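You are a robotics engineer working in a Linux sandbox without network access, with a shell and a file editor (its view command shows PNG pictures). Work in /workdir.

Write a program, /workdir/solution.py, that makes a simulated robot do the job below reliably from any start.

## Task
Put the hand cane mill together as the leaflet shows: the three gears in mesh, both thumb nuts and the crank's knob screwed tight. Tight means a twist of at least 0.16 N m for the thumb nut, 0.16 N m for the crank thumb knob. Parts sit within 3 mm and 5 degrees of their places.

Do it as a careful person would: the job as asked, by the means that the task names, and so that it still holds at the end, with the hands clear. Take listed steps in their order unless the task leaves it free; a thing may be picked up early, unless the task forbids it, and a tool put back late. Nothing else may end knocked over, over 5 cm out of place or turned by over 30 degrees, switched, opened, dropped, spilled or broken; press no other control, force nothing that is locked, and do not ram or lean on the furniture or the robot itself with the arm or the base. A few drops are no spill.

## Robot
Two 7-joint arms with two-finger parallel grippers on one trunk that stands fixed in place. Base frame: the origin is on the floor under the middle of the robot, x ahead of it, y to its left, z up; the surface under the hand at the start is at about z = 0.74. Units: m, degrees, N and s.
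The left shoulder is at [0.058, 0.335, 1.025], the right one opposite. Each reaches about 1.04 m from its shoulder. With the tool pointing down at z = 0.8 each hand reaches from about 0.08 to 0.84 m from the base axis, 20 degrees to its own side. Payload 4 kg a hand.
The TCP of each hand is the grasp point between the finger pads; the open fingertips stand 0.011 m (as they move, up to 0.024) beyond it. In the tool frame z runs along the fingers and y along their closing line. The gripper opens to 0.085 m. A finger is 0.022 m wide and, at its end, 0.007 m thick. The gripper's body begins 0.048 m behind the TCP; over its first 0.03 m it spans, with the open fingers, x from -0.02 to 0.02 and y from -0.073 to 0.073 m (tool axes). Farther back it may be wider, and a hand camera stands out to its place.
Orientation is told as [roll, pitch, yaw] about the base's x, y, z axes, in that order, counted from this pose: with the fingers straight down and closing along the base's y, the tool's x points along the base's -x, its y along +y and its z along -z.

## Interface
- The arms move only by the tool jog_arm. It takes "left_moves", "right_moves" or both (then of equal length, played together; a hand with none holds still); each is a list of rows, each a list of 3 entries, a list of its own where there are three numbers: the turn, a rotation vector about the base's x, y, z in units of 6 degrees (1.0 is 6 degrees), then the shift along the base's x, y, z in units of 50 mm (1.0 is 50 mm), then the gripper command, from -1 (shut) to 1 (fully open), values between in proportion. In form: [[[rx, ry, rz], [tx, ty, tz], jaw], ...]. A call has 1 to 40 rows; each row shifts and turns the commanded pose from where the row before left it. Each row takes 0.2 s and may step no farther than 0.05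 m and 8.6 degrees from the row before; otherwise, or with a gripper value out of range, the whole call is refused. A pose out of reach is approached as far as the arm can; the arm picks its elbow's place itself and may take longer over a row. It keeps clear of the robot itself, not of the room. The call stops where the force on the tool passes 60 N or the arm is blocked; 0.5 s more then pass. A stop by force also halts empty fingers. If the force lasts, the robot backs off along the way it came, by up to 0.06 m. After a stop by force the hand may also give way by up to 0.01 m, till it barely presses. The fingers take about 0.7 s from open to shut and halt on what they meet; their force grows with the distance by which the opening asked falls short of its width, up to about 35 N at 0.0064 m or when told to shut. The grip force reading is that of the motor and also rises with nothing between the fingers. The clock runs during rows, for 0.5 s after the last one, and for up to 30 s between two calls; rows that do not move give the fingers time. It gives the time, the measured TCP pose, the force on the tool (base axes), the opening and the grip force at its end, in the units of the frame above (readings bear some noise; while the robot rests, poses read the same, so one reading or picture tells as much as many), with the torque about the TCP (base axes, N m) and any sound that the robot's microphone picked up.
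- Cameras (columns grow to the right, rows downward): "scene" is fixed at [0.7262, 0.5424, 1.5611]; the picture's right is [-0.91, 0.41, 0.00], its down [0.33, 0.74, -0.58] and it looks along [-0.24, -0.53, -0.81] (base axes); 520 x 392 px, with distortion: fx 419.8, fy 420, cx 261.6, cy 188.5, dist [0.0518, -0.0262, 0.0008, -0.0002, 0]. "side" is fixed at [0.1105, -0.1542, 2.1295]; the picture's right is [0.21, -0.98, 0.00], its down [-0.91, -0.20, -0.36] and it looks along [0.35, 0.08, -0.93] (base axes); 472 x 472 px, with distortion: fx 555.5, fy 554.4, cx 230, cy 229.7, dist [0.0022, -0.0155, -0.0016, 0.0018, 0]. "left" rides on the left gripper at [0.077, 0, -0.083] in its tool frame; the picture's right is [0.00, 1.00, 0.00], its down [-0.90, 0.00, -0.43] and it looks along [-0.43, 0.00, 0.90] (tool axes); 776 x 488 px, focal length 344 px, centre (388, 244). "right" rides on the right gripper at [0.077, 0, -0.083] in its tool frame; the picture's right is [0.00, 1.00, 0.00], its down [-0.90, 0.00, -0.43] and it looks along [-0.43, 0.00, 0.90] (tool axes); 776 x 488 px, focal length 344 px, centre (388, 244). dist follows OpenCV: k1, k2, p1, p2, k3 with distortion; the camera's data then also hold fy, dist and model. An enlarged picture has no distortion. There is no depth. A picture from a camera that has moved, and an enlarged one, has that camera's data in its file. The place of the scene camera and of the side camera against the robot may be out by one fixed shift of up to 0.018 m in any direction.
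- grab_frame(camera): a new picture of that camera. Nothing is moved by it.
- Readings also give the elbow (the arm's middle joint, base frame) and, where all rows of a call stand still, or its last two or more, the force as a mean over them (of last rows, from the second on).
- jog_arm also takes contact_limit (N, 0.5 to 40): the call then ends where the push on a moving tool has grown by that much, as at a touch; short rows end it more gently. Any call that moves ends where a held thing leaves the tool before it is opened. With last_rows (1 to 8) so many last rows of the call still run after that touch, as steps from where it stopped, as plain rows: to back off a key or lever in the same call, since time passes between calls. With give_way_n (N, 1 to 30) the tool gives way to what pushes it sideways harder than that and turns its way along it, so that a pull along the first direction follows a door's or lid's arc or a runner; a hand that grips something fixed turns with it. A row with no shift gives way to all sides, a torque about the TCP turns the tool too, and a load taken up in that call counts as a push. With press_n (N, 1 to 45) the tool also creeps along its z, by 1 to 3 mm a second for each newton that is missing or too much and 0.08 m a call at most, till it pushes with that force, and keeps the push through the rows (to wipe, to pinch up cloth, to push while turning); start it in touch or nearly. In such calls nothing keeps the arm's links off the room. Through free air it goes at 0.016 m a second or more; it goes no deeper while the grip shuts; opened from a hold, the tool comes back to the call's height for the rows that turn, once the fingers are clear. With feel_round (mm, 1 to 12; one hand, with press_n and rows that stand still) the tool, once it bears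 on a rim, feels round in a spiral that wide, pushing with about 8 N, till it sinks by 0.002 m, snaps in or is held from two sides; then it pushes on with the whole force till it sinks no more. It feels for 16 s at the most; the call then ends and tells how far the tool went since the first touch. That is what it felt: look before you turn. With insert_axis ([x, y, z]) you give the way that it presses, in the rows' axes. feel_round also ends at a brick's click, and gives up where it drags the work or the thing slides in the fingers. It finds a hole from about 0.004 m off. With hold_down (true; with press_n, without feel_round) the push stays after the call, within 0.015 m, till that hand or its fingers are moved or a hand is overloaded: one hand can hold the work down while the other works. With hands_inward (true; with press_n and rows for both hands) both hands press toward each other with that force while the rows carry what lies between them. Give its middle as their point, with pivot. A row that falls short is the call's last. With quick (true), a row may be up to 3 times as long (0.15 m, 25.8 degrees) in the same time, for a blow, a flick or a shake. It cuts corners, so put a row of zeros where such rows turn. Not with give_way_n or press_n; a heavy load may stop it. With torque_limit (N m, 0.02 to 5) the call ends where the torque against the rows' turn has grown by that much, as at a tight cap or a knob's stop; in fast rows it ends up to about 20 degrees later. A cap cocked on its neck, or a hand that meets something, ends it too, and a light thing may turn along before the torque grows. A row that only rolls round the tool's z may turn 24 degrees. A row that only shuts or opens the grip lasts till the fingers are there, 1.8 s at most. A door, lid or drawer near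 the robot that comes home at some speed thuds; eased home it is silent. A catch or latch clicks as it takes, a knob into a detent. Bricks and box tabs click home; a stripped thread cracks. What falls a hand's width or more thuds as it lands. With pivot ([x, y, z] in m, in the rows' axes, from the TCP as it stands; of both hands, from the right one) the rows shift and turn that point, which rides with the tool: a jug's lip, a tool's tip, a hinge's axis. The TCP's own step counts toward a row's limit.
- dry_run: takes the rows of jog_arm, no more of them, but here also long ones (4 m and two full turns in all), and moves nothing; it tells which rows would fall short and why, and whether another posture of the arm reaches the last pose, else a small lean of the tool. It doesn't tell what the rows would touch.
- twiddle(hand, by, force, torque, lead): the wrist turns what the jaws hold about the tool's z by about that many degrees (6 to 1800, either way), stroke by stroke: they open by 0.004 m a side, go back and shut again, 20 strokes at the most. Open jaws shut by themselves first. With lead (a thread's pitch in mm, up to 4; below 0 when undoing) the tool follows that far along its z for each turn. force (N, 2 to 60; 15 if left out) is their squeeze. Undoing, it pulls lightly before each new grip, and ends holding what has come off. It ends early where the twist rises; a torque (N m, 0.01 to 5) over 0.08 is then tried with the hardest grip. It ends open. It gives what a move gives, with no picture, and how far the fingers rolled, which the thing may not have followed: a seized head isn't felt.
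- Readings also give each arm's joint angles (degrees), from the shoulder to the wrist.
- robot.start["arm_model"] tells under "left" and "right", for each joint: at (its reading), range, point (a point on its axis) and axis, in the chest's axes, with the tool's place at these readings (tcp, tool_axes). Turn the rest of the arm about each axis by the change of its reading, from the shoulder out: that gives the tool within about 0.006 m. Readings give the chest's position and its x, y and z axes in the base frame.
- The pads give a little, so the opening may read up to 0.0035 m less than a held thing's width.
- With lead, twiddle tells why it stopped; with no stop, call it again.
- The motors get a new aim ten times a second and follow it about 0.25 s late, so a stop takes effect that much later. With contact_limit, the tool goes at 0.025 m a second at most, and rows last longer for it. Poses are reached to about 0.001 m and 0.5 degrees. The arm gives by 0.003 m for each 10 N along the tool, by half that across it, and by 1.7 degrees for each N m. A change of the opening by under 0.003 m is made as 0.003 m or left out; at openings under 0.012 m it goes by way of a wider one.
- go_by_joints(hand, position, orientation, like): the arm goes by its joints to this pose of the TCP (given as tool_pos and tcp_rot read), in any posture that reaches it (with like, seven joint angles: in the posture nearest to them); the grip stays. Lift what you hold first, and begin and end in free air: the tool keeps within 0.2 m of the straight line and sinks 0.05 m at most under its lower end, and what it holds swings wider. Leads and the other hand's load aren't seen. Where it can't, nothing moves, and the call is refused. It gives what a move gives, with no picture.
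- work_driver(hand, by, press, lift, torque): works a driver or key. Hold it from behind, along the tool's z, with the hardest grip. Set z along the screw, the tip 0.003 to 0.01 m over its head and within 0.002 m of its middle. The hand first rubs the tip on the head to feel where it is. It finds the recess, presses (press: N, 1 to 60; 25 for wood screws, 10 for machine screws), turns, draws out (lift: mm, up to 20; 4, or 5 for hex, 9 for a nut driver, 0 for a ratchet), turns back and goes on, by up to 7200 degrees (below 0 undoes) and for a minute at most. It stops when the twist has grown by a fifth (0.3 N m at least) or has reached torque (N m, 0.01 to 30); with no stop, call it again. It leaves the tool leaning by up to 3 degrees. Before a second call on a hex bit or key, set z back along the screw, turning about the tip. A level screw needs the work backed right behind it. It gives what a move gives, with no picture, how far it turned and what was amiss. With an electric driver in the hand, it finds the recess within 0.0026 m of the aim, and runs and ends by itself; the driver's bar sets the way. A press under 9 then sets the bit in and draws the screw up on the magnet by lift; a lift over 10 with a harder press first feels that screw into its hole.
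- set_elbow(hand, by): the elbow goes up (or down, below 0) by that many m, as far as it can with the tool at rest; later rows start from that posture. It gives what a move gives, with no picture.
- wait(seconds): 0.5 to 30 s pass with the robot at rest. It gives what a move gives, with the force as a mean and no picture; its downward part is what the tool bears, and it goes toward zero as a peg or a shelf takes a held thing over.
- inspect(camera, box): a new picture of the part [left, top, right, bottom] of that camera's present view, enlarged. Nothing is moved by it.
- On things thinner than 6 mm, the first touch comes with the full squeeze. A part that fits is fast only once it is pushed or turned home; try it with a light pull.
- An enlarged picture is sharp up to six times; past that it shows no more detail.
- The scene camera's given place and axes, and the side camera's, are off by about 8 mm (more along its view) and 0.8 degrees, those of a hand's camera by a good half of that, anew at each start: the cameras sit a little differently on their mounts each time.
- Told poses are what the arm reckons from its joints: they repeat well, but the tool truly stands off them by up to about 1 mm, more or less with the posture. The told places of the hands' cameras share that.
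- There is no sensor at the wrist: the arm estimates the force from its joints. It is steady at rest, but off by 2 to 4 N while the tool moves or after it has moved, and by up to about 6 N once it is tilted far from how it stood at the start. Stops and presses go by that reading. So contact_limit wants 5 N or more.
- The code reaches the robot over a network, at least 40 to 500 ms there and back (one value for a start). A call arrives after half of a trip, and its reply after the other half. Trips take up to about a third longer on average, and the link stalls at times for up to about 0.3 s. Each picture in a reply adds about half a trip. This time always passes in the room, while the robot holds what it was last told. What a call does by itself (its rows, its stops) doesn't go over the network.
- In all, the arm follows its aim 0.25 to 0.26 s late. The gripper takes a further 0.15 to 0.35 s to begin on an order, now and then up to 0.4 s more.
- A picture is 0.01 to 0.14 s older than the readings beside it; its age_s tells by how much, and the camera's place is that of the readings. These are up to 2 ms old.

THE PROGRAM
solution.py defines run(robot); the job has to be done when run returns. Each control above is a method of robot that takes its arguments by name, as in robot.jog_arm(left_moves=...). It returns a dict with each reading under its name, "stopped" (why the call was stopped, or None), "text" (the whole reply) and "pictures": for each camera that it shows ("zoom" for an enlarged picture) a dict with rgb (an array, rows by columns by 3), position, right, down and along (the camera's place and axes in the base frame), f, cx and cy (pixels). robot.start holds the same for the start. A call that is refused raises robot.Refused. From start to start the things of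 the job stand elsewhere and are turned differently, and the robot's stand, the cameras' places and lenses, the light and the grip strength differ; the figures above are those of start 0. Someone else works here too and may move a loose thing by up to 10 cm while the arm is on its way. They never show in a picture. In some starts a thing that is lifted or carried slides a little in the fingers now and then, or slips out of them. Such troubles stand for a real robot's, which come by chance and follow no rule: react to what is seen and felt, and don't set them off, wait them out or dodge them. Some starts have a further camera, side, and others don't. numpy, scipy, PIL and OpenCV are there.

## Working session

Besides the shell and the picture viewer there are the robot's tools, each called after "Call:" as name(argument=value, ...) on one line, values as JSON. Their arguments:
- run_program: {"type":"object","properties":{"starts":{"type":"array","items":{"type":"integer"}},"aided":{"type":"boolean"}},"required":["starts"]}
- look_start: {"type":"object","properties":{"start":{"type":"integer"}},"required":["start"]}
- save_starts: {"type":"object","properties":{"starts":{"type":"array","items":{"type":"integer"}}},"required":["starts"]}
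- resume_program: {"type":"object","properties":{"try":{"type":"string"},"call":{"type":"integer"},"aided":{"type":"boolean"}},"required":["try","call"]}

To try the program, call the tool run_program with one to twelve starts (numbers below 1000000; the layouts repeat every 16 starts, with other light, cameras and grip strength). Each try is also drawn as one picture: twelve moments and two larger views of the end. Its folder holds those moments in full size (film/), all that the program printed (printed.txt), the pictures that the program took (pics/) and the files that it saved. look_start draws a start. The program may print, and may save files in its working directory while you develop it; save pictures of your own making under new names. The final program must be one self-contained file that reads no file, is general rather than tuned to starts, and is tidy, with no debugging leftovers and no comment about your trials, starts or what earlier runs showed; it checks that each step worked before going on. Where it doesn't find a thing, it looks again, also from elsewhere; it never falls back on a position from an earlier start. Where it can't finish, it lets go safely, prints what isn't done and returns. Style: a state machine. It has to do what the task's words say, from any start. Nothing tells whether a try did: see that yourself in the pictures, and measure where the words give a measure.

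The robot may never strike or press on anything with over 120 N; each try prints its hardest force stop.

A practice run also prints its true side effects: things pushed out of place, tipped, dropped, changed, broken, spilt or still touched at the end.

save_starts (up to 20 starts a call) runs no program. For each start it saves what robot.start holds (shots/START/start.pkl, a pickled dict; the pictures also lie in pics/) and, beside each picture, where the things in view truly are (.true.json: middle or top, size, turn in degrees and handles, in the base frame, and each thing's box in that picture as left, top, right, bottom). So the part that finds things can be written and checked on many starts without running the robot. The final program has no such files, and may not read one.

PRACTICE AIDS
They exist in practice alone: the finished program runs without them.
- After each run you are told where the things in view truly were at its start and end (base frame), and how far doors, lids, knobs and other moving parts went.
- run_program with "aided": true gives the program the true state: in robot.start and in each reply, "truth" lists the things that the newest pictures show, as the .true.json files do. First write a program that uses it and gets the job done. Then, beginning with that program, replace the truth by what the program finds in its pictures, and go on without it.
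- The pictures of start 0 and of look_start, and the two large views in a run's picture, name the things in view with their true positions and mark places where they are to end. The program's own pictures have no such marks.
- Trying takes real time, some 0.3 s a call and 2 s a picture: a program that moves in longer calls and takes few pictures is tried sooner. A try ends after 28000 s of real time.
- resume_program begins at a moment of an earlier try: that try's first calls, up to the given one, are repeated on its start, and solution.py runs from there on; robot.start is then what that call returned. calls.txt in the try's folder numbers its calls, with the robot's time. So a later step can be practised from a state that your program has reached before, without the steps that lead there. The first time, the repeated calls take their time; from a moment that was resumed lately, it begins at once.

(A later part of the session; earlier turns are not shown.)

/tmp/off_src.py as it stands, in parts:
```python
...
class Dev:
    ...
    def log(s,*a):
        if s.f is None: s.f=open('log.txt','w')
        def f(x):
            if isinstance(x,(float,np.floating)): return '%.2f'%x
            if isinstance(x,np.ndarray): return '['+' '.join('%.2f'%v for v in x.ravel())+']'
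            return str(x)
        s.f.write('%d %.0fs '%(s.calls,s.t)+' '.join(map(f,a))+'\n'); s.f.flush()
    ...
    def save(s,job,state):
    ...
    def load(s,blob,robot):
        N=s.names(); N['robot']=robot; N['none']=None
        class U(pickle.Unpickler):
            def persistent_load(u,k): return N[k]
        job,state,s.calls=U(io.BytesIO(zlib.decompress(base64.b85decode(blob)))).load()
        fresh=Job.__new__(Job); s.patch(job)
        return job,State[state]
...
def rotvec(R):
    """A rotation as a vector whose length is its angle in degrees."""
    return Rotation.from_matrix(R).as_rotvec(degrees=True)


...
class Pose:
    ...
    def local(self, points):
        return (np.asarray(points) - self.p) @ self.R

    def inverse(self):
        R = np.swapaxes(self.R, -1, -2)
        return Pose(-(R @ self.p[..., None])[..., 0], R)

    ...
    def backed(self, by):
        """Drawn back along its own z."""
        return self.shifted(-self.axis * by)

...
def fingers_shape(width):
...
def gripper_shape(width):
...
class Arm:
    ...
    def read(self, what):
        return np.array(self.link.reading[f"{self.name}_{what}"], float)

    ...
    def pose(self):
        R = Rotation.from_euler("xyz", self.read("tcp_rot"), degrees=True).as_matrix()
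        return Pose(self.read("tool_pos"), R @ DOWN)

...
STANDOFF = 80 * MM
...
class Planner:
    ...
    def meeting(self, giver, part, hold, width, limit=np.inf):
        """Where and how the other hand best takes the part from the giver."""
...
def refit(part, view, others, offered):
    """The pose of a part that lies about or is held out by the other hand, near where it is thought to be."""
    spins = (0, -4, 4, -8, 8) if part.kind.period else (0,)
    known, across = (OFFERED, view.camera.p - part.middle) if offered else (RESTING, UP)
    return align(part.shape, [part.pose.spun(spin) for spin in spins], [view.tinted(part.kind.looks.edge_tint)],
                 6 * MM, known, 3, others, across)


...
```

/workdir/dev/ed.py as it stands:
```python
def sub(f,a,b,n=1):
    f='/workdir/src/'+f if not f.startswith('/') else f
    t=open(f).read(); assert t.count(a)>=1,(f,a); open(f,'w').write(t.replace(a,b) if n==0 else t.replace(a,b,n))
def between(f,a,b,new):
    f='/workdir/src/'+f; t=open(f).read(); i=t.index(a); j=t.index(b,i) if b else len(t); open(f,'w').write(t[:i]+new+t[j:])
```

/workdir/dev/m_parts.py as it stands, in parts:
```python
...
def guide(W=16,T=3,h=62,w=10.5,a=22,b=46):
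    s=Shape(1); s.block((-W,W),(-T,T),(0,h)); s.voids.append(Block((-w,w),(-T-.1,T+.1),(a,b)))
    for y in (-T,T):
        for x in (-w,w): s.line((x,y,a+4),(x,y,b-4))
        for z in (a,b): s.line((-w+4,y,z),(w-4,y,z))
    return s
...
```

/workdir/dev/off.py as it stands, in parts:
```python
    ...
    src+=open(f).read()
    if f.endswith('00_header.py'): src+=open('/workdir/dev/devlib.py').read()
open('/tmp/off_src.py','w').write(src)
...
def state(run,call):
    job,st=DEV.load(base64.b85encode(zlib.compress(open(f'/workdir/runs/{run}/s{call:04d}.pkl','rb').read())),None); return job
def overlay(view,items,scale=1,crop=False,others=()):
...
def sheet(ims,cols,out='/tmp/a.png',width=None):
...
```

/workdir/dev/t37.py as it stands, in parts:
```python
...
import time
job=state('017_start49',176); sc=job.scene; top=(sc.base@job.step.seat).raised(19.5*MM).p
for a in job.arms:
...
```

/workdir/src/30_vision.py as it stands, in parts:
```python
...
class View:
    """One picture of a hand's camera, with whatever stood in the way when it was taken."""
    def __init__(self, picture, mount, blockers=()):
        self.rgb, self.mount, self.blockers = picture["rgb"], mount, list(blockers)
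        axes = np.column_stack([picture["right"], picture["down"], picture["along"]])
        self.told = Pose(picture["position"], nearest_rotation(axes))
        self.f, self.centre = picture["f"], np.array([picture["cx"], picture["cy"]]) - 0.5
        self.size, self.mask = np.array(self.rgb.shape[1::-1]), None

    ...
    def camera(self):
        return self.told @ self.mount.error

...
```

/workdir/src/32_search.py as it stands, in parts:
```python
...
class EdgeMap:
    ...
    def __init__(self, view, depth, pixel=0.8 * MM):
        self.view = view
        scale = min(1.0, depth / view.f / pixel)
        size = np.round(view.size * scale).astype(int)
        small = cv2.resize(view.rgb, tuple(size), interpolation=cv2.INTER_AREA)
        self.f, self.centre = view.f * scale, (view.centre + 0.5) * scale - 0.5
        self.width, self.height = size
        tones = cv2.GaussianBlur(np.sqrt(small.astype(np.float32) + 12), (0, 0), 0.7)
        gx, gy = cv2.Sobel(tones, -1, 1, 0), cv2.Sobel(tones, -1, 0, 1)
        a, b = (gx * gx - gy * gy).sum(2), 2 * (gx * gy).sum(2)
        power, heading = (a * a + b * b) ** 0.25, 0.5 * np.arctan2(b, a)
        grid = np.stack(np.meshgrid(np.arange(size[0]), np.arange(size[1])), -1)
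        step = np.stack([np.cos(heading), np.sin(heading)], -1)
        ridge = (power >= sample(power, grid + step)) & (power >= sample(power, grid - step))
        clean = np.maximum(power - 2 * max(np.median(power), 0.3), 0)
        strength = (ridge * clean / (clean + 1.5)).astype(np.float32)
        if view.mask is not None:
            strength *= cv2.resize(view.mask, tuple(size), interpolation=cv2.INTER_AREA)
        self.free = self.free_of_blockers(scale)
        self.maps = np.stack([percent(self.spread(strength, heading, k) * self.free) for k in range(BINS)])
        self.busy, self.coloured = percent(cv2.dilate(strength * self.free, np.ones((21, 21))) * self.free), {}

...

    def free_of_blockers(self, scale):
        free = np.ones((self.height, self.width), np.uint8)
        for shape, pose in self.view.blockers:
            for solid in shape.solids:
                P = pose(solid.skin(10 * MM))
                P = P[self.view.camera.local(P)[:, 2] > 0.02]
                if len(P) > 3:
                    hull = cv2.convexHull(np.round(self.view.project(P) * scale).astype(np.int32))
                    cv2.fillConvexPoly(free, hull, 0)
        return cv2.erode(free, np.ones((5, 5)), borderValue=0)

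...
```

Call:
run_program(starts=[65,67,69,70,71,73,74,75,76,77,78], aided=true)

```text
start 65: the program ran to its end; ended at 730 s after 340 calls; force stops 0; side effects: none; picture: runs/019_start65/film.png
truly, at the start (base frame, m): bronze bush middle [0.626, 0.191, 0.758], turned 8.0 degrees; long roller middle [0.888, 0.269, 0.807], turned 136.0 degrees; brass gear middle [0.433, -0.316, 0.751], turned 162.0 degrees; bronze bush middle [0.542, 0.147, 0.75], turned -164.0 degrees; short roller middle [0.722, 0.138, 0.803], turned -106.0 degrees; brass gear middle [0.605, -0.369, 0.759], turned 55.0 degrees; bronze bush middle [0.521, -0.091, 0.75], turned -15.0 degrees; short roller middle [0.84, 0.012, 0.803], turned 94.0 degrees; brass gear middle [0.676, -0.516, 0.759], turned 7.0 degrees; cane guide middle [0.718, 0.07, 0.779], turned -90.0 degrees; mill bridge middle [0.818, -0.395, 0.761], turned -90.0 degrees; spacer sleeve middle [0.738, 0.262, 0.783], turned -73.0 degrees; spacer sleeve middle [0.696, 0.248, 0.783], turned -4.0 degrees; mill crank middle [0.707, -0.329, 0.776], turned -77.0 degrees; thumb nut middle [0.445, -0.24, 0.747], turned 63.0 degrees; thumb nut middle [0.547, 0.001, 0.749], turned -172.0 degrees
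truly, at the end (base frame, m): bronze bush middle [0.711, -0.098, 0.768], turned -2.0 degrees; long roller middle [0.888, 0.269, 0.807], turned 136.0 degrees; brass gear middle [0.433, -0.316, 0.751], turned 162.0 degrees; bronze bush middle [0.711, -0.16, 0.768], turned 178.0 degrees; short roller middle [0.722, 0.138, 0.803], turned -106.0 degrees; brass gear middle [0.606, -0.369, 0.759], turned 55.0 degrees; bronze bush middle [0.518, -0.129, 0.75], turned -29.0 degrees; short roller middle [0.84, 0.012, 0.803], turned 94.0 degrees; brass gear middle [0.677, -0.516, 0.759], turned 7.0 degrees; cane guide middle [0.761, -0.078, 0.801], turned -41.0 degrees; mill bridge middle [0.819, -0.395, 0.761], turned -90.0 degrees; spacer sleeve middle [0.738, 0.262, 0.783], turned -73.0 degrees; spacer sleeve middle [0.696, 0.248, 0.783], turned -4.0 degrees; mill crank middle [0.707, -0.329, 0.776], turned -77.0 degrees; thumb nut middle [0.445, -0.24, 0.747], turned 63.0 degrees; thumb nut middle [0.547, 0.001, 0.749], turned -172.0 degrees
aim: the left arm was stopped: stopped in row 5 (left hand): the held thing left the tool; the commanded pose is now the measured one
pass: the bronze bush doesn't show where it was
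pass: the bronze bush doesn't show where it was
pass: the bronze bush doesn't show where it was
pass: the bronze bush doesn't show where it was
pass: the bronze bush doesn't show where it was
pass: the bronze bush doesn't show where it was
pass: the bronze bush doesn't show where it was
pass: the bronze bush doesn't show where it was
not done: the bronze bush is not fitted
not done: the short roller is not fitted
not done: the short roller is not fitted
not done: the long roller is not fitted
not done: the spacer sleeve is not fitted
not done: the spacer sleeve is not fitted
not done: the mill bridge is not fitted
not done: the thumb nut is not fitted
not done: the thumb nut is not fitted
not done: the brass gear is not fitted
not done: the brass gear is not fitted
not done: the brass gear is not fitted
not done: the mill crank is not fitted
not done: the crank thumb knob is not fitted

start 67: the program ran to its end; ended at 480 s after 279 calls; force stops 0; side effects: none; picture: runs/019_start67/film.png
truly, at the start (base frame, m): bronze bush middle [0.528, 0.177, 0.758], turned 101.0 degrees; long roller middle [0.85, 0.159, 0.807], turned -122.0 degrees; brass gear middle [0.43, -0.041, 0.751], turned -25.0 degrees; bronze bush middle [0.402, 0.164, 0.75], turned 120.0 degrees; short roller middle [0.686, 0.245, 0.803], turned 2.0 degrees; brass gear middle [0.544, -0.363, 0.759], turned 171.0 degrees; bronze bush middle [0.439, 0.043, 0.75], turned -139.0 degrees; short roller middle [0.679, 0.131, 0.77], turned -156.0 degrees; brass gear middle [0.535, -0.457, 0.759], turned -99.0 degrees; cane guide middle [0.618, 0.07, 0.779], turned -90.0 degrees; mill bridge middle [0.718, -0.395, 0.761], turned -90.0 degrees; spacer sleeve middle [0.761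, 0.141, 0.783], turned 152.0 degrees; spacer sleeve middle [0.64, 0.159, 0.783], turned 146.0 degrees; mill crank middle [0.593, -0.271, 0.776], turned -176.0 degrees; thumb nut middle [0.548, 0.04, 0.755], turned -35.0 degrees; thumb nut middle [0.447, -0.164, 0.749], turned -150.0 degrees
truly, at the end (base frame, m): bronze bush middle [0.647, -0.129, 0.768], turned 92.0 degrees; long roller middle [0.85, 0.159, 0.807], turned -122.0 degrees; brass gear middle [0.43, -0.041, 0.751], turned -25.0 degrees; bronze bush middle [0.611, -0.161, 0.768], turned 119.0 degrees; short roller middle [0.611, -0.161, 0.817], turned -29.0 degrees; brass gear middle [0.544, -0.363, 0.759], turned 171.0 degrees; bronze bush middle [0.61, -0.099, 0.768], turned -119.0 degrees; short roller middle [0.679, 0.131, 0.77], turned -156.0 degrees; brass gear middle [0.535, -0.457, 0.759], turned -99.0 degrees; cane guide middle [0.66, -0.08, 0.801], turned 139.0 degrees; mill bridge middle [0.718, -0.395, 0.761], turned -90.0 degrees; spacer sleeve middle [0.761, 0.141, 0.783], turned 152.0 degrees; spacer sleeve middle [0.64, 0.159, 0.783], turned 146.0 degrees; mill crank middle [0.593, -0.271, 0.776], turned -176.0 degrees; thumb nut middle [0.548, 0.04, 0.755], turned -35.0 degrees; thumb nut middle [0.447, -0.164, 0.748], turned -150.0 degrees
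choose: no grip is found for the short roller
choose: no grip is found for the short roller
choose: no grip is found for the short roller
choose: no grip is found for the short roller
choose: no grip is found for the short roller
choose: no grip is found for the short roller
choose: no grip is found for the short roller
choose: no grip is found for the short roller
choose: no grip is found for the short roller
choose: no grip is found for the short roller
not done: the short roller is not fitted
not done: the long roller is not fitted
not done: the spacer sleeve is not fitted
not done: the spacer sleeve is not fitted
not done: the mill bridge is not fitted
not done: the thumb nut is not fitted
not done: the thumb nut is not fitted
not done: the brass gear is not fitted
not done: the brass gear is not fitted
not done: the brass gear is not fitted
not done: the mill crank is not fitted
not done: the crank thumb knob is not fitted

start 69: the program ran to its end; ended at 691 s after 339 calls; force stops 0; side effects: none; picture: runs/019_start69/film.png
truly, at the start (base frame, m): bronze bush middle [0.412, 0.169, 0.75], turned 175.0 degrees; long roller middle [0.788, 0.083, 0.807], turned -28.0 degrees; brass gear middle [0.394, -0.051, 0.751], turned 168.0 degrees; bronze bush middle [0.479, 0.1, 0.758], turned 167.0 degrees; short roller middle [0.65, 0.238, 0.795], turned 20.0 degrees; brass gear middle [0.489, -0.455, 0.759], turned -57.0 degrees; bronze bush middle [0.424, -0.195, 0.75], turned 62.0 degrees; short roller middle [0.745, -0.25, 0.803], turned 49.0 degrees; brass gear middle [0.541, -0.553, 0.759], turned 16.0 degrees; cane guide middle [0.618, 0.02, 0.779], turned -90.0 degrees; mill bridge middle [0.718, -0.445, 0.761], turned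 -90.0 degrees; spacer sleeve middle [0.774, 0.143, 0.783], turned -155.0 degrees; spacer sleeve middle [0.709, 0.194, 0.783], turned 177.0 degrees; mill crank middle [0.613, -0.399, 0.776], turned -90.0 degrees; thumb nut middle [0.533, -0.008, 0.755], turned 30.0 degrees; thumb nut middle [0.388, 0.011, 0.747], turned -88.0 degrees
truly, at the end (base frame, m): bronze bush middle [0.358, -0.181, 0.75], turned 148.0 degrees; long roller middle [0.788, 0.083, 0.807], turned -28.0 degrees; brass gear middle [0.394, -0.051, 0.751], turned 168.0 degrees; bronze bush middle [0.611, -0.21, 0.768], turned 100.0 degrees; short roller middle [0.65, 0.238, 0.795], turned 20.0 degrees; brass gear middle [0.49, -0.455, 0.759], turned -57.0 degrees; bronze bush middle [0.611, -0.149, 0.768], turned 52.0 degrees; short roller middle [0.745, -0.25, 0.803], turned 49.0 degrees; brass gear middle [0.542, -0.553, 0.759], turned 16.0 degrees; cane guide middle [0.66, -0.13, 0.801], turned 138.0 degrees; mill bridge middle [0.719, -0.445, 0.761], turned -90.0 degrees; spacer sleeve middle [0.774, 0.143, 0.783], turned -155.0 degrees; spacer sleeve middle [0.709, 0.194, 0.783], turned 177.0 degrees; mill crank middle [0.613, -0.399, 0.776], turned -90.0 degrees; thumb nut middle [0.533, -0.008, 0.755], turned 30.0 degrees; thumb nut middle [0.388, 0.011, 0.747], turned -88.0 degrees
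pass: the bronze bush doesn't show where it was
pass: the bronze bush doesn't show where it was
pass: the bronze bush doesn't show where it was
pass: the bronze bush doesn't show where it was
pass: the bronze bush doesn't show where it was
pass: the bronze bush doesn't show where it was
pass: the bronze bush doesn't show where it was
pass: the bronze bush doesn't show where it was
not done: the bronze bush is not fitted
not done: the short roller is not fitted
not done: the short roller is not fitted
not done: the long roller is not fitted
not done: the spacer sleeve is not fitted
not done: the spacer sleeve is not fitted
not done: the mill bridge is not fitted
not done: the thumb nut is not fitted
not done: the thumb nut is not fitted
not done: the brass gear is not fitted
not done: the brass gear is not fitted
not done: the brass gear is not fitted
not done: the mill crank is not fitted
not done: the crank thumb knob is not fitted

start 70: the program ran to its end; ended at 1662 s after 702 calls; force stops 0; side effects: none; picture: runs/019_start70/film.png
truly, at the start (base frame, m): bronze bush middle [0.369, 0.107, 0.75], turned -141.0 degrees; long roller middle [0.759, 0.239, 0.807], turned -100.0 degrees; brass gear middle [0.451, -0.359, 0.757], turned 24.0 degrees; bronze bush middle [0.484, 0.116, 0.758], turned -177.0 degrees; short roller middle [0.591, 0.11, 0.803], turned 142.0 degrees; brass gear middle [0.513, -0.443, 0.759], turned -90.0 degrees; bronze bush middle [0.396, 0.023, 0.75], turned 35.0 degrees; short roller middle [0.751, 0.037, 0.803], turned -101.0 degrees; brass gear middle [0.539, -0.554, 0.759], turned -119.0 degrees; cane guide middle [0.618, 0.02, 0.779], turned -90.0 degrees; mill bridge middle [0.718, -0.445,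 0.761], turned -90.0 degrees; spacer sleeve middle [0.726, 0.12, 0.783], turned -106.0 degrees; spacer sleeve middle [0.649, 0.216, 0.783], turned 65.0 degrees; mill crank middle [0.613, -0.399, 0.776], turned -90.0 degrees; thumb nut middle [0.424, -0.134, 0.747], turned -77.0 degrees; thumb nut middle [0.661, 0.057, 0.755], turned 171.0 degrees
truly, at the end (base frame, m): bronze bush middle [0.611, -0.148, 0.768], turned -166.0 degrees; long roller middle [0.647, -0.18, 0.829], turned -95.0 degrees; brass gear middle [0.612, -0.21, 0.863], turned 8.0 degrees; bronze bush middle [0.611, -0.21, 0.768], turned -164.0 degrees; short roller middle [0.612, -0.21, 0.817], turned 98.0 degrees; brass gear middle [0.647, -0.18, 0.863], turned -96.0 degrees; bronze bush middle [0.647, -0.179, 0.768], turned 3.0 degrees; short roller middle [0.612, -0.148, 0.817], turned -153.0 degrees; brass gear middle [0.612, -0.148, 0.863], turned -64.0 degrees; cane guide middle [0.66, -0.13, 0.801], turned 139.0 degrees; mill bridge middle [0.629, -0.18, 0.845], turned -90.0 degrees; spacer sleeve middle [0.629, -0.098, 0.805], turned -124.0 degrees; spacer sleeve middle [0.629, -0.262, 0.805], turned 79.0 degrees; mill crank middle [0.647, -0.184, 0.902], turned -89.0 degrees; thumb nut middle [0.629, -0.262, 0.857], turned 127.0 degrees; thumb nut middle [0.629, -0.098, 0.857], turned 27.0 degrees

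start 71: the program ran to its end; ended at 2066 s after 916 calls; force stops 0; side effects: none; picture: runs/019_start71/film.png
truly, at the start (base frame, m): bronze bush middle [0.476, 0.082, 0.758], turned 33.0 degrees; long roller middle [0.67, 0.137, 0.807], turned 121.0 degrees; brass gear middle [0.438, -0.404, 0.755], turned 140.0 degrees; bronze bush middle [0.503, -0.011, 0.758], turned 87.0 degrees; short roller middle [0.742, 0.201, 0.762], turned 180.0 degrees; brass gear middle [0.56, -0.627, 0.759], turned 40.0 degrees; bronze bush middle [0.474, -0.061, 0.758], turned -133.0 degrees; short roller middle [0.745, -0.07, 0.803], turned -165.0 degrees; brass gear middle [0.373, -0.545, 0.751], turned -74.0 degrees; cane guide middle [0.618, -0.08, 0.779], turned -90.0 degrees; mill bridge middle [0.718, -0.545, 0.761], turned -90.0 degrees; spacer sleeve middle [0.7, 0.006, 0.783], turned 126.0 degrees; spacer sleeve middle [0.635, -0.033, 0.783], turned -79.0 degrees; mill crank middle [0.613, -0.499, 0.776], turned -90.0 degrees; thumb nut middle [0.468, -0.282, 0.755], turned -14.0 degrees; thumb nut middle [0.394, -0.168, 0.747], turned 82.0 degrees
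truly, at the end (base frame, m): bronze bush middle [0.611, -0.249, 0.768], turned 3.0 degrees; long roller middle [0.647, -0.279, 0.829], turned 85.0 degrees; brass gear middle [0.611, -0.311, 0.863], turned -173.0 degrees; bronze bush middle [0.611, -0.311, 0.768], turned 31.0 degrees; short roller middle [0.611, -0.249, 0.817], turned 112.0 degrees; brass gear middle [0.646, -0.28, 0.863], turned 87.0 degrees; bronze bush middle [0.647, -0.279, 0.768], turned -137.0 degrees; short roller middle [0.611, -0.311, 0.817], turned -177.0 degrees; brass gear middle [0.611, -0.249, 0.863], turned -64.0 degrees; cane guide middle [0.659, -0.23, 0.801], turned 139.0 degrees; mill bridge middle [0.629, -0.28, 0.845], turned -90.0 degrees; spacer sleeve middle [0.628, -0.197, 0.805], turned 147.0 degrees; spacer sleeve middle [0.629, -0.362, 0.805], turned -134.0 degrees; mill crank middle [0.647, -0.284, 0.902], turned -89.0 degrees; thumb nut middle [0.628, -0.362, 0.857], turned -137.0 degrees; thumb nut middle [0.628, -0.198, 0.857], turned -101.0 degrees
carry: the right arm was stopped: stopped in row 5 (right hand): the held thing left the tool; the commanded pose is now the measured one
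take: the right arm was stopped: stopped in row 6 (right hand): the held thing left the tool; the commanded pose is now the measured one
carry: the right arm was stopped: stopped in row 5 (right hand): the held thing left the tool; the commanded pose is now the measured one
take: the right arm was stopped: stopped in row 6 (right hand): the held thing left the tool; the commanded pose is now the measured one
pass: the thumb nut doesn't show where it was
pass: the thumb nut doesn't show where it was
pass: the thumb nut doesn't show where it was
carry: the thumb nut has shifted in the fingers
carry: the mill crank has shifted in the fingers
carry: the mill crank has shifted in the fingers

start 73: the program ran to its end; ended at 1799 s after 765 calls; force stops 0; side effects: none; picture: runs/019_start73/film.png
truly, at the start (base frame, m): bronze bush middle [0.534, 0.086, 0.758], turned -1.0 degrees; long roller middle [0.794, 0.207, 0.807], turned 34.0 degrees; brass gear middle [0.445, -0.229, 0.756], turned -114.0 degrees; bronze bush middle [0.468, 0.131, 0.758], turned 50.0 degrees; short roller middle [0.583, 0.299, 0.762], turned -179.0 degrees; brass gear middle [0.443, -0.424, 0.756], turned -11.0 degrees; bronze bush middle [0.495, -0.013, 0.758], turned 78.0 degrees; short roller middle [0.666, -0.013, 0.803], turned 111.0 degrees; brass gear middle [0.513, -0.531, 0.759], turned -90.0 degrees; cane guide middle [0.618, 0.02, 0.779], turned -90.0 degrees; mill bridge middle [0.718, -0.445, 0.761], turned -90.0 degrees; spacer sleeve middle [0.642, 0.239, 0.775], turned -148.0 degrees; spacer sleeve middle [0.768, 0.116, 0.783], turned -166.0 degrees; mill crank middle [0.613, -0.399, 0.776], turned -90.0 degrees; thumb nut middle [0.439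, -0.008, 0.747], turned -59.0 degrees; thumb nut middle [0.452, -0.089, 0.752], turned 131.0 degrees
truly, at the end (base frame, m): bronze bush middle [0.611, -0.211, 0.768], turned -61.0 degrees; long roller middle [0.646, -0.18, 0.829], turned 83.0 degrees; brass gear middle [0.61, -0.211, 0.863], turned -82.0 degrees; bronze bush middle [0.646, -0.18, 0.768], turned 43.0 degrees; short roller middle [0.611, -0.148, 0.817], turned 27.0 degrees; brass gear middle [0.611, -0.149, 0.863], turned 24.0 degrees; bronze bush middle [0.61, -0.149, 0.768], turned 60.0 degrees; short roller middle [0.611, -0.211, 0.817], turned 98.0 degrees; brass gear middle [0.646, -0.18, 0.863], turned -94.0 degrees; cane guide middle [0.66, -0.13, 0.801], turned 138.0 degrees; mill bridge middle [0.628, -0.18, 0.845], turned -90.0 degrees; spacer sleeve middle [0.629, -0.262, 0.805], turned -140.0 degrees; spacer sleeve middle [0.628, -0.098, 0.805], turned 173.0 degrees; mill crank middle [0.646, -0.184, 0.902], turned -91.0 degrees; thumb nut middle [0.628, -0.262, 0.857], turned -160.0 degrees; thumb nut middle [0.628, -0.098, 0.857], turned 147.0 degrees
examine: a part has been moved
take: the brass gear is not between the fingers
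examine: the brass gear is not where it was

start 74: the program ran to its end; ended at 665 s after 375 calls; force stops 0; side effects: none; picture: runs/019_start74/film.png
truly, at the start (base frame, m): bronze bush middle [0.361, 0.166, 0.75], turned -10.0 degrees; long roller middle [0.698, 0.29, 0.807], turned -46.0 degrees; brass gear middle [0.518, -0.057, 0.759], turned 38.0 degrees; bronze bush middle [0.595, 0.149, 0.758], turned -177.0 degrees; short roller middle [0.806, 0.216, 0.77], turned -22.0 degrees; brass gear middle [0.443, -0.388, 0.751], turned -58.0 degrees; bronze bush middle [0.436, 0.009, 0.75], turned -19.0 degrees; short roller middle [0.795, -0.028, 0.803], turned -156.0 degrees; brass gear middle [0.622, -0.445, 0.759], turned -125.0 degrees; cane guide middle [0.668, 0.07, 0.779], turned -90.0 degrees; mill bridge middle [0.768, -0.395, 0.761], turned -90.0 degrees; spacer sleeve middle [0.653, 0.134, 0.783], turned 106.0 degrees; spacer sleeve middle [0.847, 0.172, 0.775], turned -95.0 degrees; mill crank middle [0.643, -0.355, 0.776], turned -169.0 degrees; thumb nut middle [0.493, -0.225, 0.747], turned -51.0 degrees; thumb nut middle [0.71, 0.112, 0.755], turned -100.0 degrees
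truly, at the end (base frame, m): bronze bush middle [0.696, -0.13, 0.768], turned 113.0 degrees; long roller middle [0.698, 0.29, 0.807], turned -46.0 degrees; brass gear middle [0.518, -0.057, 0.759], turned 38.0 degrees; bronze bush middle [0.661, -0.099, 0.768], turned -127.0 degrees; short roller middle [0.806, 0.216, 0.77], turned -22.0 degrees; brass gear middle [0.443, -0.388, 0.751], turned -58.0 degrees; bronze bush middle [0.661, -0.16, 0.768], turned 0.0 degrees; short roller middle [0.661, -0.161, 0.817], turned -135.0 degrees; brass gear middle [0.623, -0.445, 0.759], turned -125.0 degrees; cane guide middle [0.71, -0.08, 0.801], turned -41.0 degrees; mill bridge middle [0.769, -0.395, 0.761], turned -90.0 degrees; spacer sleeve middle [0.653, 0.134, 0.783], turned 106.0 degrees; spacer sleeve middle [0.847, 0.172, 0.775], turned -95.0 degrees; mill crank middle [0.643, -0.354, 0.776], turned -169.0 degrees; thumb nut middle [0.493, -0.225, 0.747], turned -51.0 degrees; thumb nut middle [0.71, 0.112, 0.755], turned -100.0 degrees
carry: the right arm was stopped: stopped in row 12 (right hand): the held thing left the tool; the commanded pose is now the measured one
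take: the bronze bush is not between the fingers
examine: the bronze bush is not where it was
choose: no grip is found for the short roller
choose: no grip is found for the short roller
choose: no grip is found for the short roller
choose: no grip is found for the short roller
choose: no grip is found for the short roller
choose: no grip is found for the short roller
choose: no grip is found for the short roller
choose: no grip is found for the short roller
choose: no grip is found for the short roller
choose: no grip is found for the short roller
not done: the short roller is not fitted
not done: the long roller is not fitted
not done: the spacer sleeve is not fitted
not done: the spacer sleeve is not fitted
not done: the mill bridge is not fitted
not done: the thumb nut is not fitted
not done: the thumb nut is not fitted
not done: the brass gear is not fitted
not done: the brass gear is not fitted
not done: the brass gear is not fitted
not done: the mill crank is not fitted
not done: the crank thumb knob is not fitted

start 75: the program ran to its end; ended at 1822 s after 733 calls; force stops 0; side effects: none; picture: runs/019_start75/film.png
truly, at the start (base frame, m): bronze bush middle [0.46, 0.197, 0.758], turned 11.0 degrees; long roller middle [0.717, 0.125, 0.815], turned 105.0 degrees; brass gear middle [0.537, -0.344, 0.759], turned 115.0 degrees; bronze bush middle [0.541, 0.211, 0.758], turned 27.0 degrees; short roller middle [0.731, 0.277, 0.762], turned -7.0 degrees; brass gear middle [0.447, -0.442, 0.757], turned 39.0 degrees; bronze bush middle [0.448, -0.145, 0.752], turned 112.0 degrees; short roller middle [0.744, -0.049, 0.803], turned -25.0 degrees; brass gear middle [0.534, -0.459, 0.759], turned -161.0 degrees; cane guide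 middle [0.618, 0.02, 0.779], turned -90.0 degrees; mill bridge middle [0.718, -0.445, 0.761], turned -90.0 degrees; spacer sleeve middle [0.62, 0.199, 0.783], turned -93.0 degrees; spacer sleeve middle [0.721, 0.053, 0.783], turned -109.0 degrees; mill crank middle [0.613, -0.399, 0.776], turned -90.0 degrees; thumb nut middle [0.531, 0.001, 0.755], turned 5.0 degrees; thumb nut middle [0.464, -0.09, 0.755], turned 72.0 degrees
truly, at the end (base frame, m): bronze bush middle [0.611, -0.21, 0.768], turned -63.0 degrees; long roller middle [0.647, -0.179, 0.829], turned 85.0 degrees; brass gear middle [0.647, -0.179, 0.863], turned 89.0 degrees; bronze bush middle [0.611, -0.148, 0.768], turned 14.0 degrees; short roller middle [0.611, -0.148, 0.817], turned -68.0 degrees; brass gear middle [0.611, -0.21, 0.863], turned 96.0 degrees; bronze bush middle [0.647, -0.179, 0.768], turned -166.0 degrees; short roller middle [0.611, -0.21, 0.817], turned 3.0 degrees; brass gear middle [0.612, -0.148, 0.863], turned -155.0 degrees; cane guide middle [0.659, -0.129, 0.801], turned 139.0 degrees; mill bridge middle [0.629, -0.179, 0.845], turned -90.0 degrees; spacer sleeve middle [0.629, -0.097, 0.805], turned -114.0 degrees; spacer sleeve middle [0.628, -0.262, 0.805], turned -110.0 degrees; mill crank middle [0.647, -0.183, 0.902], turned -89.0 degrees; thumb nut middle [0.629, -0.098, 0.857], turned -135.0 degrees; thumb nut middle [0.629, -0.262, 0.857], turned -78.0 degrees

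start 76: the program ran to its end; ended at 286 s after 134 calls; force stops 0; side effects: none; picture: runs/019_start76/film.png
truly, at the start (base frame, m): bronze bush middle [0.514, 0.195, 0.758], turned 87.0 degrees; long roller middle [0.723, 0.088, 0.815], turned -172.0 degrees; brass gear middle [0.505, -0.267, 0.758], turned -96.0 degrees; bronze bush middle [0.591, 0.239, 0.752], turned 129.0 degrees; short roller middle [0.731, 0.156, 0.803], turned 85.0 degrees; brass gear middle [0.556, -0.464, 0.759], turned 15.0 degrees; bronze bush middle [0.464, -0.004, 0.75], turned -15.0 degrees; short roller middle [0.793, -0.044, 0.803], turned 160.0 degrees; brass gear middle [0.463, -0.434, 0.751], turned 97.0 degrees; cane guide middle [0.668, 0.02, 0.779], turned -90.0 degrees; mill bridge middle [0.768, -0.445, 0.761], turned -90.0 degrees; spacer sleeve middle [0.843, 0.206, 0.775], turned -159.0 degrees; spacer sleeve middle [0.641, 0.206, 0.783], turned 135.0 degrees; mill crank middle [0.663, -0.399, 0.776], turned -90.0 degrees; thumb nut middle [0.524, -0.1, 0.755], turned 50.0 degrees; thumb nut middle [0.438, -0.335, 0.747], turned -75.0 degrees
truly, at the end (base frame, m): bronze bush middle [0.514, 0.195, 0.758], turned 87.0 degrees; long roller middle [0.723, 0.088, 0.815], turned -172.0 degrees; brass gear middle [0.505, -0.267, 0.758], turned -96.0 degrees; bronze bush middle [0.591, 0.239, 0.752], turned 129.0 degrees; short roller middle [0.731, 0.156, 0.803], turned 85.0 degrees; brass gear middle [0.556, -0.464, 0.759], turned 15.0 degrees; bronze bush middle [0.464, -0.004, 0.75], turned -15.0 degrees; short roller middle [0.793, -0.044, 0.803], turned 160.0 degrees; brass gear middle [0.463, -0.434, 0.751], turned 97.0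 degrees; cane guide middle [0.623, 0.017, 0.751], turned -90.0 degrees; mill bridge middle [0.768, -0.445, 0.761], turned -90.0 degrees; spacer sleeve middle [0.843, 0.206, 0.775], turned -159.0 degrees; spacer sleeve middle [0.641, 0.206, 0.783], turned 135.0 degrees; mill crank middle [0.663, -0.399, 0.776], turned -90.0 degrees; thumb nut middle [0.524, -0.1, 0.755], turned 50.0 degrees; thumb nut middle [0.438, -0.335, 0.747], turned -75.0 degrees
carry: the right arm was stopped: stopped in row 7 (right hand): the held thing left the tool; the commanded pose is now the measured one
choose: no grip is found for the cane guide
choose: no grip is found for the cane guide
choose: no grip is found for the cane guide
choose: no grip is found for the cane guide
choose: no grip is found for the cane guide
choose: no grip is found for the cane guide
choose: no grip is found for the cane guide
choose: no grip is found for the cane guide
choose: no grip is found for the cane guide
not done: the cane guide is not fitted
not done: the bronze bush is not fitted
not done: the bronze bush is not fitted
not done: the bronze bush is not fitted
not done: the short roller is not fitted
not done: the short roller is not fitted
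not done: the long roller is not fitted
not done: the spacer sleeve is not fitted
not done: the spacer sleeve is not fitted
not done: the mill bridge is not fitted
not done: the thumb nut is not fitted
not done: the thumb nut is not fitted
not done: the brass gear is not fitted
not done: the brass gear is not fitted
not done: the brass gear is not fitted
not done: the mill crank is not fitted
not done: the crank thumb knob is not fitted

start 77: the program ran to its end; ended at 578 s after 335 calls; force stops 0; side effects: none; picture: runs/019_start77/film.png
truly, at the start (base frame, m): bronze bush middle [0.443, 0.241, 0.75], turned -89.0 degrees; long roller middle [0.868, 0.093, 0.762], turned 90.0 degrees; brass gear middle [0.426, -0.253, 0.751], turned 151.0 degrees; bronze bush middle [0.446, 0.093, 0.75], turned 111.0 degrees; short roller middle [0.669, 0.204, 0.803], turned 43.0 degrees; brass gear middle [0.466, -0.448, 0.759], turned -67.0 degrees; bronze bush middle [0.552, 0.028, 0.758], turned -146.0 degrees; short roller middle [0.832, -0.047, 0.762], turned 22.0 degrees; brass gear middle [0.538, -0.533, 0.759], turned 78.0 degrees; cane guide middle [0.618, 0.02, 0.779], turned -90.0 degrees; mill bridge middle [0.718, -0.445, 0.761], turned -90.0 degrees; spacer sleeve middle [0.792, 0.232, 0.775], turned 14.0 degrees; spacer sleeve middle [0.764, 0.151, 0.783], turned -148.0 degrees; mill crank middle [0.632, -0.393, 0.776], turned -94.0 degrees; thumb nut middle [0.5, -0.051, 0.755], turned 56.0 degrees; thumb nut middle [0.549, -0.348, 0.755], turned -65.0 degrees
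truly, at the end (base frame, m): bronze bush middle [0.647, -0.179, 0.768], turned -104.0 degrees; long roller middle [0.868, 0.093, 0.762], turned 90.0 degrees; brass gear middle [0.426, -0.253, 0.751], turned 151.0 degrees; bronze bush middle [0.611, -0.148, 0.768], turned 76.0 degrees; short roller middle [0.611, -0.21, 0.817], turned 31.0 degrees; brass gear middle [0.466, -0.448, 0.759], turned -67.0 degrees; bronze bush middle [0.611, -0.21, 0.768], turned 153.0 degrees; short roller middle [0.832, -0.047, 0.762], turned 22.0 degrees; brass gear middle [0.538, -0.533, 0.759], turned 78.0 degrees; cane guide middle [0.66, -0.13, 0.801], turned 138.0 degrees; mill bridge middle [0.718, -0.445, 0.761], turned -90.0 degrees; spacer sleeve middle [0.792, 0.232, 0.775], turned 14.0 degrees; spacer sleeve middle [0.764, 0.151, 0.783], turned -148.0 degrees; mill crank middle [0.632, -0.393, 0.776], turned -94.0 degrees; thumb nut middle [0.5, -0.051, 0.755], turned 56.0 degrees; thumb nut middle [0.549, -0.348, 0.755], turned -65.0 degrees
carry: the left arm was stopped: stopped in row 19 (left hand): the held thing left the tool; the commanded pose is now the measured one
examine: the long roller was taken for another roller
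choose: no grip is found for the short roller
choose: no grip is found for the short roller
choose: no grip is found for the short roller
choose: no grip is found for the short roller
choose: no grip is found for the short roller
choose: no grip is found for the short roller
choose: no grip is found for the short roller
choose: no grip is found for the short roller
choose: no grip is found for the short roller
choose: no grip is found for the short roller
not done: the short roller is not fitted
not done: the long roller is not fitted
not done: the spacer sleeve is not fitted
not done: the spacer sleeve is not fitted
not done: the mill bridge is not fitted
not done: the thumb nut is not fitted
not done: the thumb nut is not fitted
not done: the brass gear is not fitted
not done: the brass gear is not fitted
not done: the brass gear is not fitted
not done: the mill crank is not fitted
not done: the crank thumb knob is not fitted

start 78: the program ran to its end; ended at 682 s after 339 calls; force stops 0; side effects: none; picture: runs/019_start78/film.png
truly, at the start (base frame, m): bronze bush middle [0.409, 0.205, 0.75], turned 130.0 degrees; long roller middle [0.622, 0.213, 0.77], turned 68.0 degrees; brass gear middle [0.45, -0.204, 0.757], turned 162.0 degrees; bronze bush middle [0.366, 0.095, 0.75], turned 113.0 degrees; short roller middle [0.793, 0.12, 0.795], turned -118.0 degrees; brass gear middle [0.505, -0.515, 0.759], turned -94.0 degrees; bronze bush middle [0.505, 0.022, 0.758], turned -57.0 degrees; short roller middle [0.754, -0.022, 0.803], turned -177.0 degrees; brass gear middle [0.34, -0.429, 0.751], turned -103.0 degrees; cane guide middle [0.618, 0.02, 0.779], turned -90.0 degrees; mill bridge middle [0.718, -0.445, 0.761], turned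 -90.0 degrees; spacer sleeve middle [0.56, 0.27, 0.748], turned -84.0 degrees; spacer sleeve middle [0.656, 0.104, 0.783], turned -36.0 degrees; mill crank middle [0.613, -0.399, 0.776], turned -90.0 degrees; thumb nut middle [0.573, 0.038, 0.755], turned -150.0 degrees; thumb nut middle [0.496, -0.134, 0.755], turned -64.0 degrees
truly, at the end (base frame, m): 
pass: the bronze bush doesn't show where it was
pass: the bronze bush doesn't show where it was
pass: the bronze bush doesn't show where it was
pass: the bronze bush doesn't show where it was
pass: the bronze bush doesn't show where it was
pass: the bronze bush doesn't show where it was
pass: the bronze bush doesn't show where it was
pass: the bronze bush doesn't show where it was
not done: the bronze bush is not fitted
not done: the short roller is not fitted
not done: the short roller is not fitted
not done: the long roller is not fitted
not done: the spacer sleeve is not fitted
not done: the spacer sleeve is not fitted
not done: the mill bridge is not fitted
not done: the thumb nut is not fitted
not done: the thumb nut is not fitted
not done: the brass gear is not fitted
not done: the brass gear is not fitted
not done: the brass gear is not fitted
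not done: the mill crank is not fitted
not done: the crank thumb knob is not fitted
```

```bash
cd /workdir
sort -k2 -n /tmp/mem.txt | tail -1; pkill -f "free -m" ; ls -l --time-style=full-iso runs/019_start71/log.txt | cut -c30-; grep -h -E "refit|meeting" runs/019_start69/log.txt | tail -8 | cut -c1-150; ls runs/019_start69/o*take* | tail -8 | xargs -n1 basename | tr '\n' ' '
```

```text
06:38:04 3102 881
9 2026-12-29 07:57:14.610012965 +0000 runs/019_start71/log.txt
284 582s meeting 27.84 28 [477.61 33.16 879.12] [-0.00 -1.00 -0.00] [-0.00 1.00 -0.00]
291 597s refit 0.26 [-3.57 1.01 -6.75] [-0.26 -0.02 4.16]
294 602s meeting 27.89 28 [477.86 33.15 878.93] [0.00 -1.00 -0.00] [-0.00 1.00 0.00]
303 618s refit 0.26 [-1.78 0.36 -7.49] [-0.38 -0.01 2.25]
306 623s meeting 27.93 28 [477.83 33.19 878.89] [0.00 -1.00 -0.00] [-0.00 1.00 0.00]
315 639s refit 0.26 [-3.38 4.84 -4.82] [-0.43 -0.04 4.35]
318 644s meeting 27.94 28 [477.83 33.21 878.89] [0.00 -1.00 -0.00] [-0.00 1.00 0.00]
327 660s refit 0.26 [-0.99 1.04 -6.92] [-0.46 -0.01 1.30]
o0232_take.jpg o0244_take.jpg o0256_take.jpg o0279_take.jpg o0291_take.jpg o0303_take.jpg o0315_take.jpg o0327_take.jpg 
```

```bash
cd /workdir; python3 - <<'EOF'
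from PIL import Image
import glob
F=['runs/019_start69/o0291_take.jpg',sorted(glob.glob('runs/019_start65/o*take*'))[-1]]
I=[Image.open(f) for f in F]; W=Image.new('RGB',(sum(i.width for i in I),I[0].height)); x=0
for i in I: W.paste(i,(x,0)); x+=i.width
W.save('/tmp/a.png'); print(W.size)
EOF
```

```text
(1552, 488)
```

View /tmp/a.png

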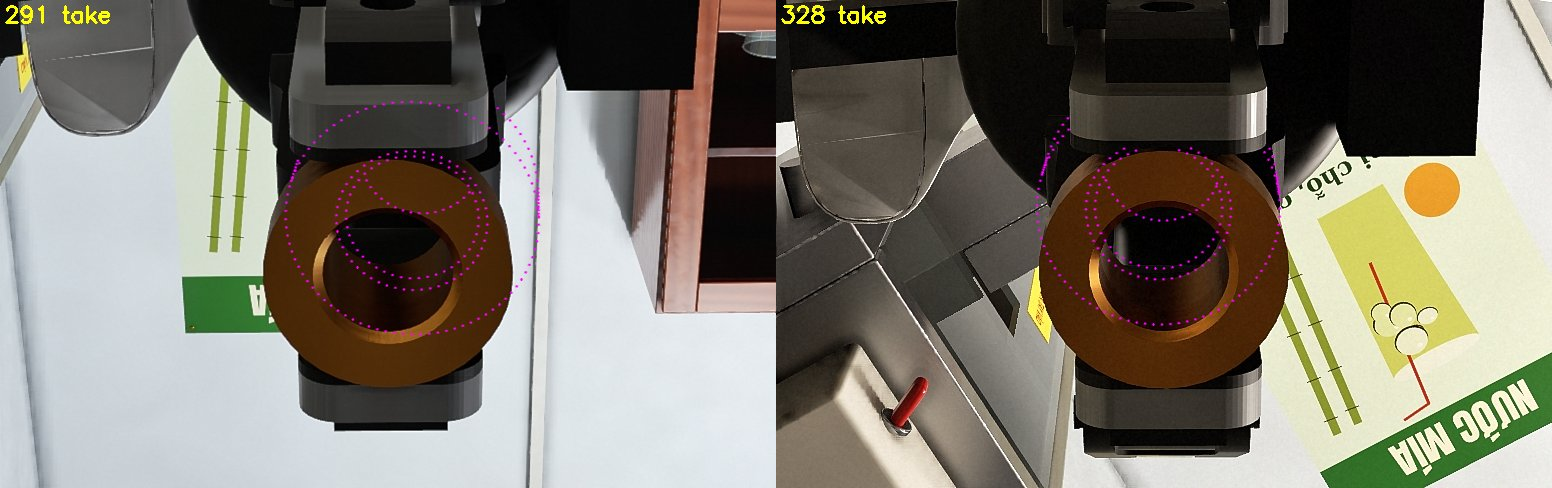

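```bash
cd /workdir/dev; cat > /tmp/e4.py <<'EOF'
import sys; sys.path.insert(0,'/workdir/dev')
from ed import *
sub('32_search.py','self.free = self.free_of_blockers(scale)','self.free = self.free_of_blockers(scale, depth)')
sub('32_search.py','def free_of_blockers(self, scale):','def free_of_blockers(self, scale, depth):')
sub('32_search.py','''                P = P[self.view.camera.local(P)[:, 2] > 0.02]
''','''                ahead = self.view.camera.local(P)[:, 2]
                P = P[(ahead > 0.02) & (ahead < depth)]
''')
EOF
python3 /tmp/e4.py; ls ../runs/019_start69/pics | tail -4; cat > t39.py <<'EOF'
from off import *
import re
ims=[]
for run in ['019_start65','019_start69','019_start78','019_start71','017_start49']:
    L=open(f'/workdir/runs/{run}/log.txt').read()
    P=[int(x) for x in re.findall(r'(?m)^(\d+) \d+s == PASS',L)]
    J=sorted(glob.glob(f'/workdir/runs/{run}/pics/*.json'))
    for n in P[:3]:
        m=re.search(r'(?m)^(\d+) \d+s refit ([\d.]+)',L[L.index(re.search(rf'(?m)^{n} \d+s == PASS',L).group(0)):]); c=int(m.group(1))
        job=state(run,n); g=job.arm; t=g.other; part=job.part
        mt=job.planner.meeting(g,part,g.hold,g.span)
        if not mt: continue
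        tool=(mt.pose@mt.grip.tool).backed(STANDOFF); cam=tool(t.eye.p)
        ref=cv2.imread(f'/workdir/runs/{run}/o{c:04d}_take.jpg')[...,::-1].astype(int)
        best=None
        for j in J:
            d=json.load(open(j))
            if 'position' in d and np.linalg.norm(np.array(d['position'])-cam)<0.008:
                d['rgb']=np.array(Image.open(j[:-5]+'.png').convert('RGB'))
                if d['rgb'].shape!=ref.shape: continue
                e=np.abs(d['rgb']-ref).mean()
                if best is None or e<best[0]: best=(e,d)
        if not best: print(run,n,'no pic'); continue
        v=View(best[1],t.mount,[(fingers_shape(mt.grip.width+10),tool),(gripper_shape(g.width),mt.pose@g.hold.inverse())]); v.told.p=cam
        part.pose=mt.pose; f=refit(part,v,[],True); print(run,n,part.kind.name,'was',m.group(2),'now',round(f.support,2),f.count,(f.pose.p-part.pose.p)*1000,rotvec(f.pose.R@part.pose.R.T))
        if n==P[0]: ims.append(overlay(v,[(part.shape,f.pose)],0.6))
sheet(ims,3)
EOF
python3 t39.py
```

```text
365_zoom.json
365_zoom.png
369_zoom.json
369_zoom.png
019_start65 214 bronze bush was 0.20 now 0.81 246 [ 0.234 -0.485  0.002] [0.031 0.001 0.123]
019_start65 224 bronze bush was 0.24 now 0.84 241 [ 0.137  0.587 -1.263] [-0.213  0.001 -0.011]
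019_start65 236 bronze bush was 0.21 now 0.82 245 [ 0.636  0.105 -0.472] [-0.208  0.001 -0.069]
019_start69 213 bronze bush was 0.21 now 0.9 237 [-0.579  0.787 -0.299] [0.4   0.002 0.35 ]
019_start69 223 bronze bush was 0.19 now 0.9 238 [-0.372  0.738 -0.207] [0.296 0.003 0.286]
019_start69 235 bronze bush was 0.19 now 0.9 238 [ 0.099  0.448 -0.855] [0.302 0.002 0.258]
019_start78 211 bronze bush was 0.15 now 0.81 243 [-0.652  0.7   -1.271] [-0.17  -0.001 -0.693]
019_start78 222 bronze bush was 0.18 now 0.83 238 [ 0.856  1.038 -1.419] [-0.019 -0.001 -0.716]
019_start78 234 bronze bush was 0.18 now 0.83 239 [ 0.793  1.706 -0.765] [-0.098 -0.    -0.658]
019_start71 350 short roller was 0.69 now 0.71 472 [-0.43  -0.514 -0.338] [ 0.339 -0.009  0.806]
019_start71 622 thumb nut was 0.25 now 0.83 175 [-0.426 -0.532  0.48 ] [0.202 0.003 0.053]
019_start71 632 thumb nut was 0.22 now 0.85 169 [ 0.314  0.03  -1.211] [-0.314 -0.001 -0.155]
017_start49 207 bronze bush was 0.20 now 0.84 244 [ 1.282 -1.487 -2.023] [-0.819  0.004 -0.176]
017_start49 217 bronze bush was 0.31 now 0.8 255 [ 0.667 -1.408  0.566] [-0.203  0.001 -0.251]
017_start49 234 bronze bush was 0.16 now 0.82 241 [ 2.726 -0.656 -1.552] [-0.649  0.007 -0.457]
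```

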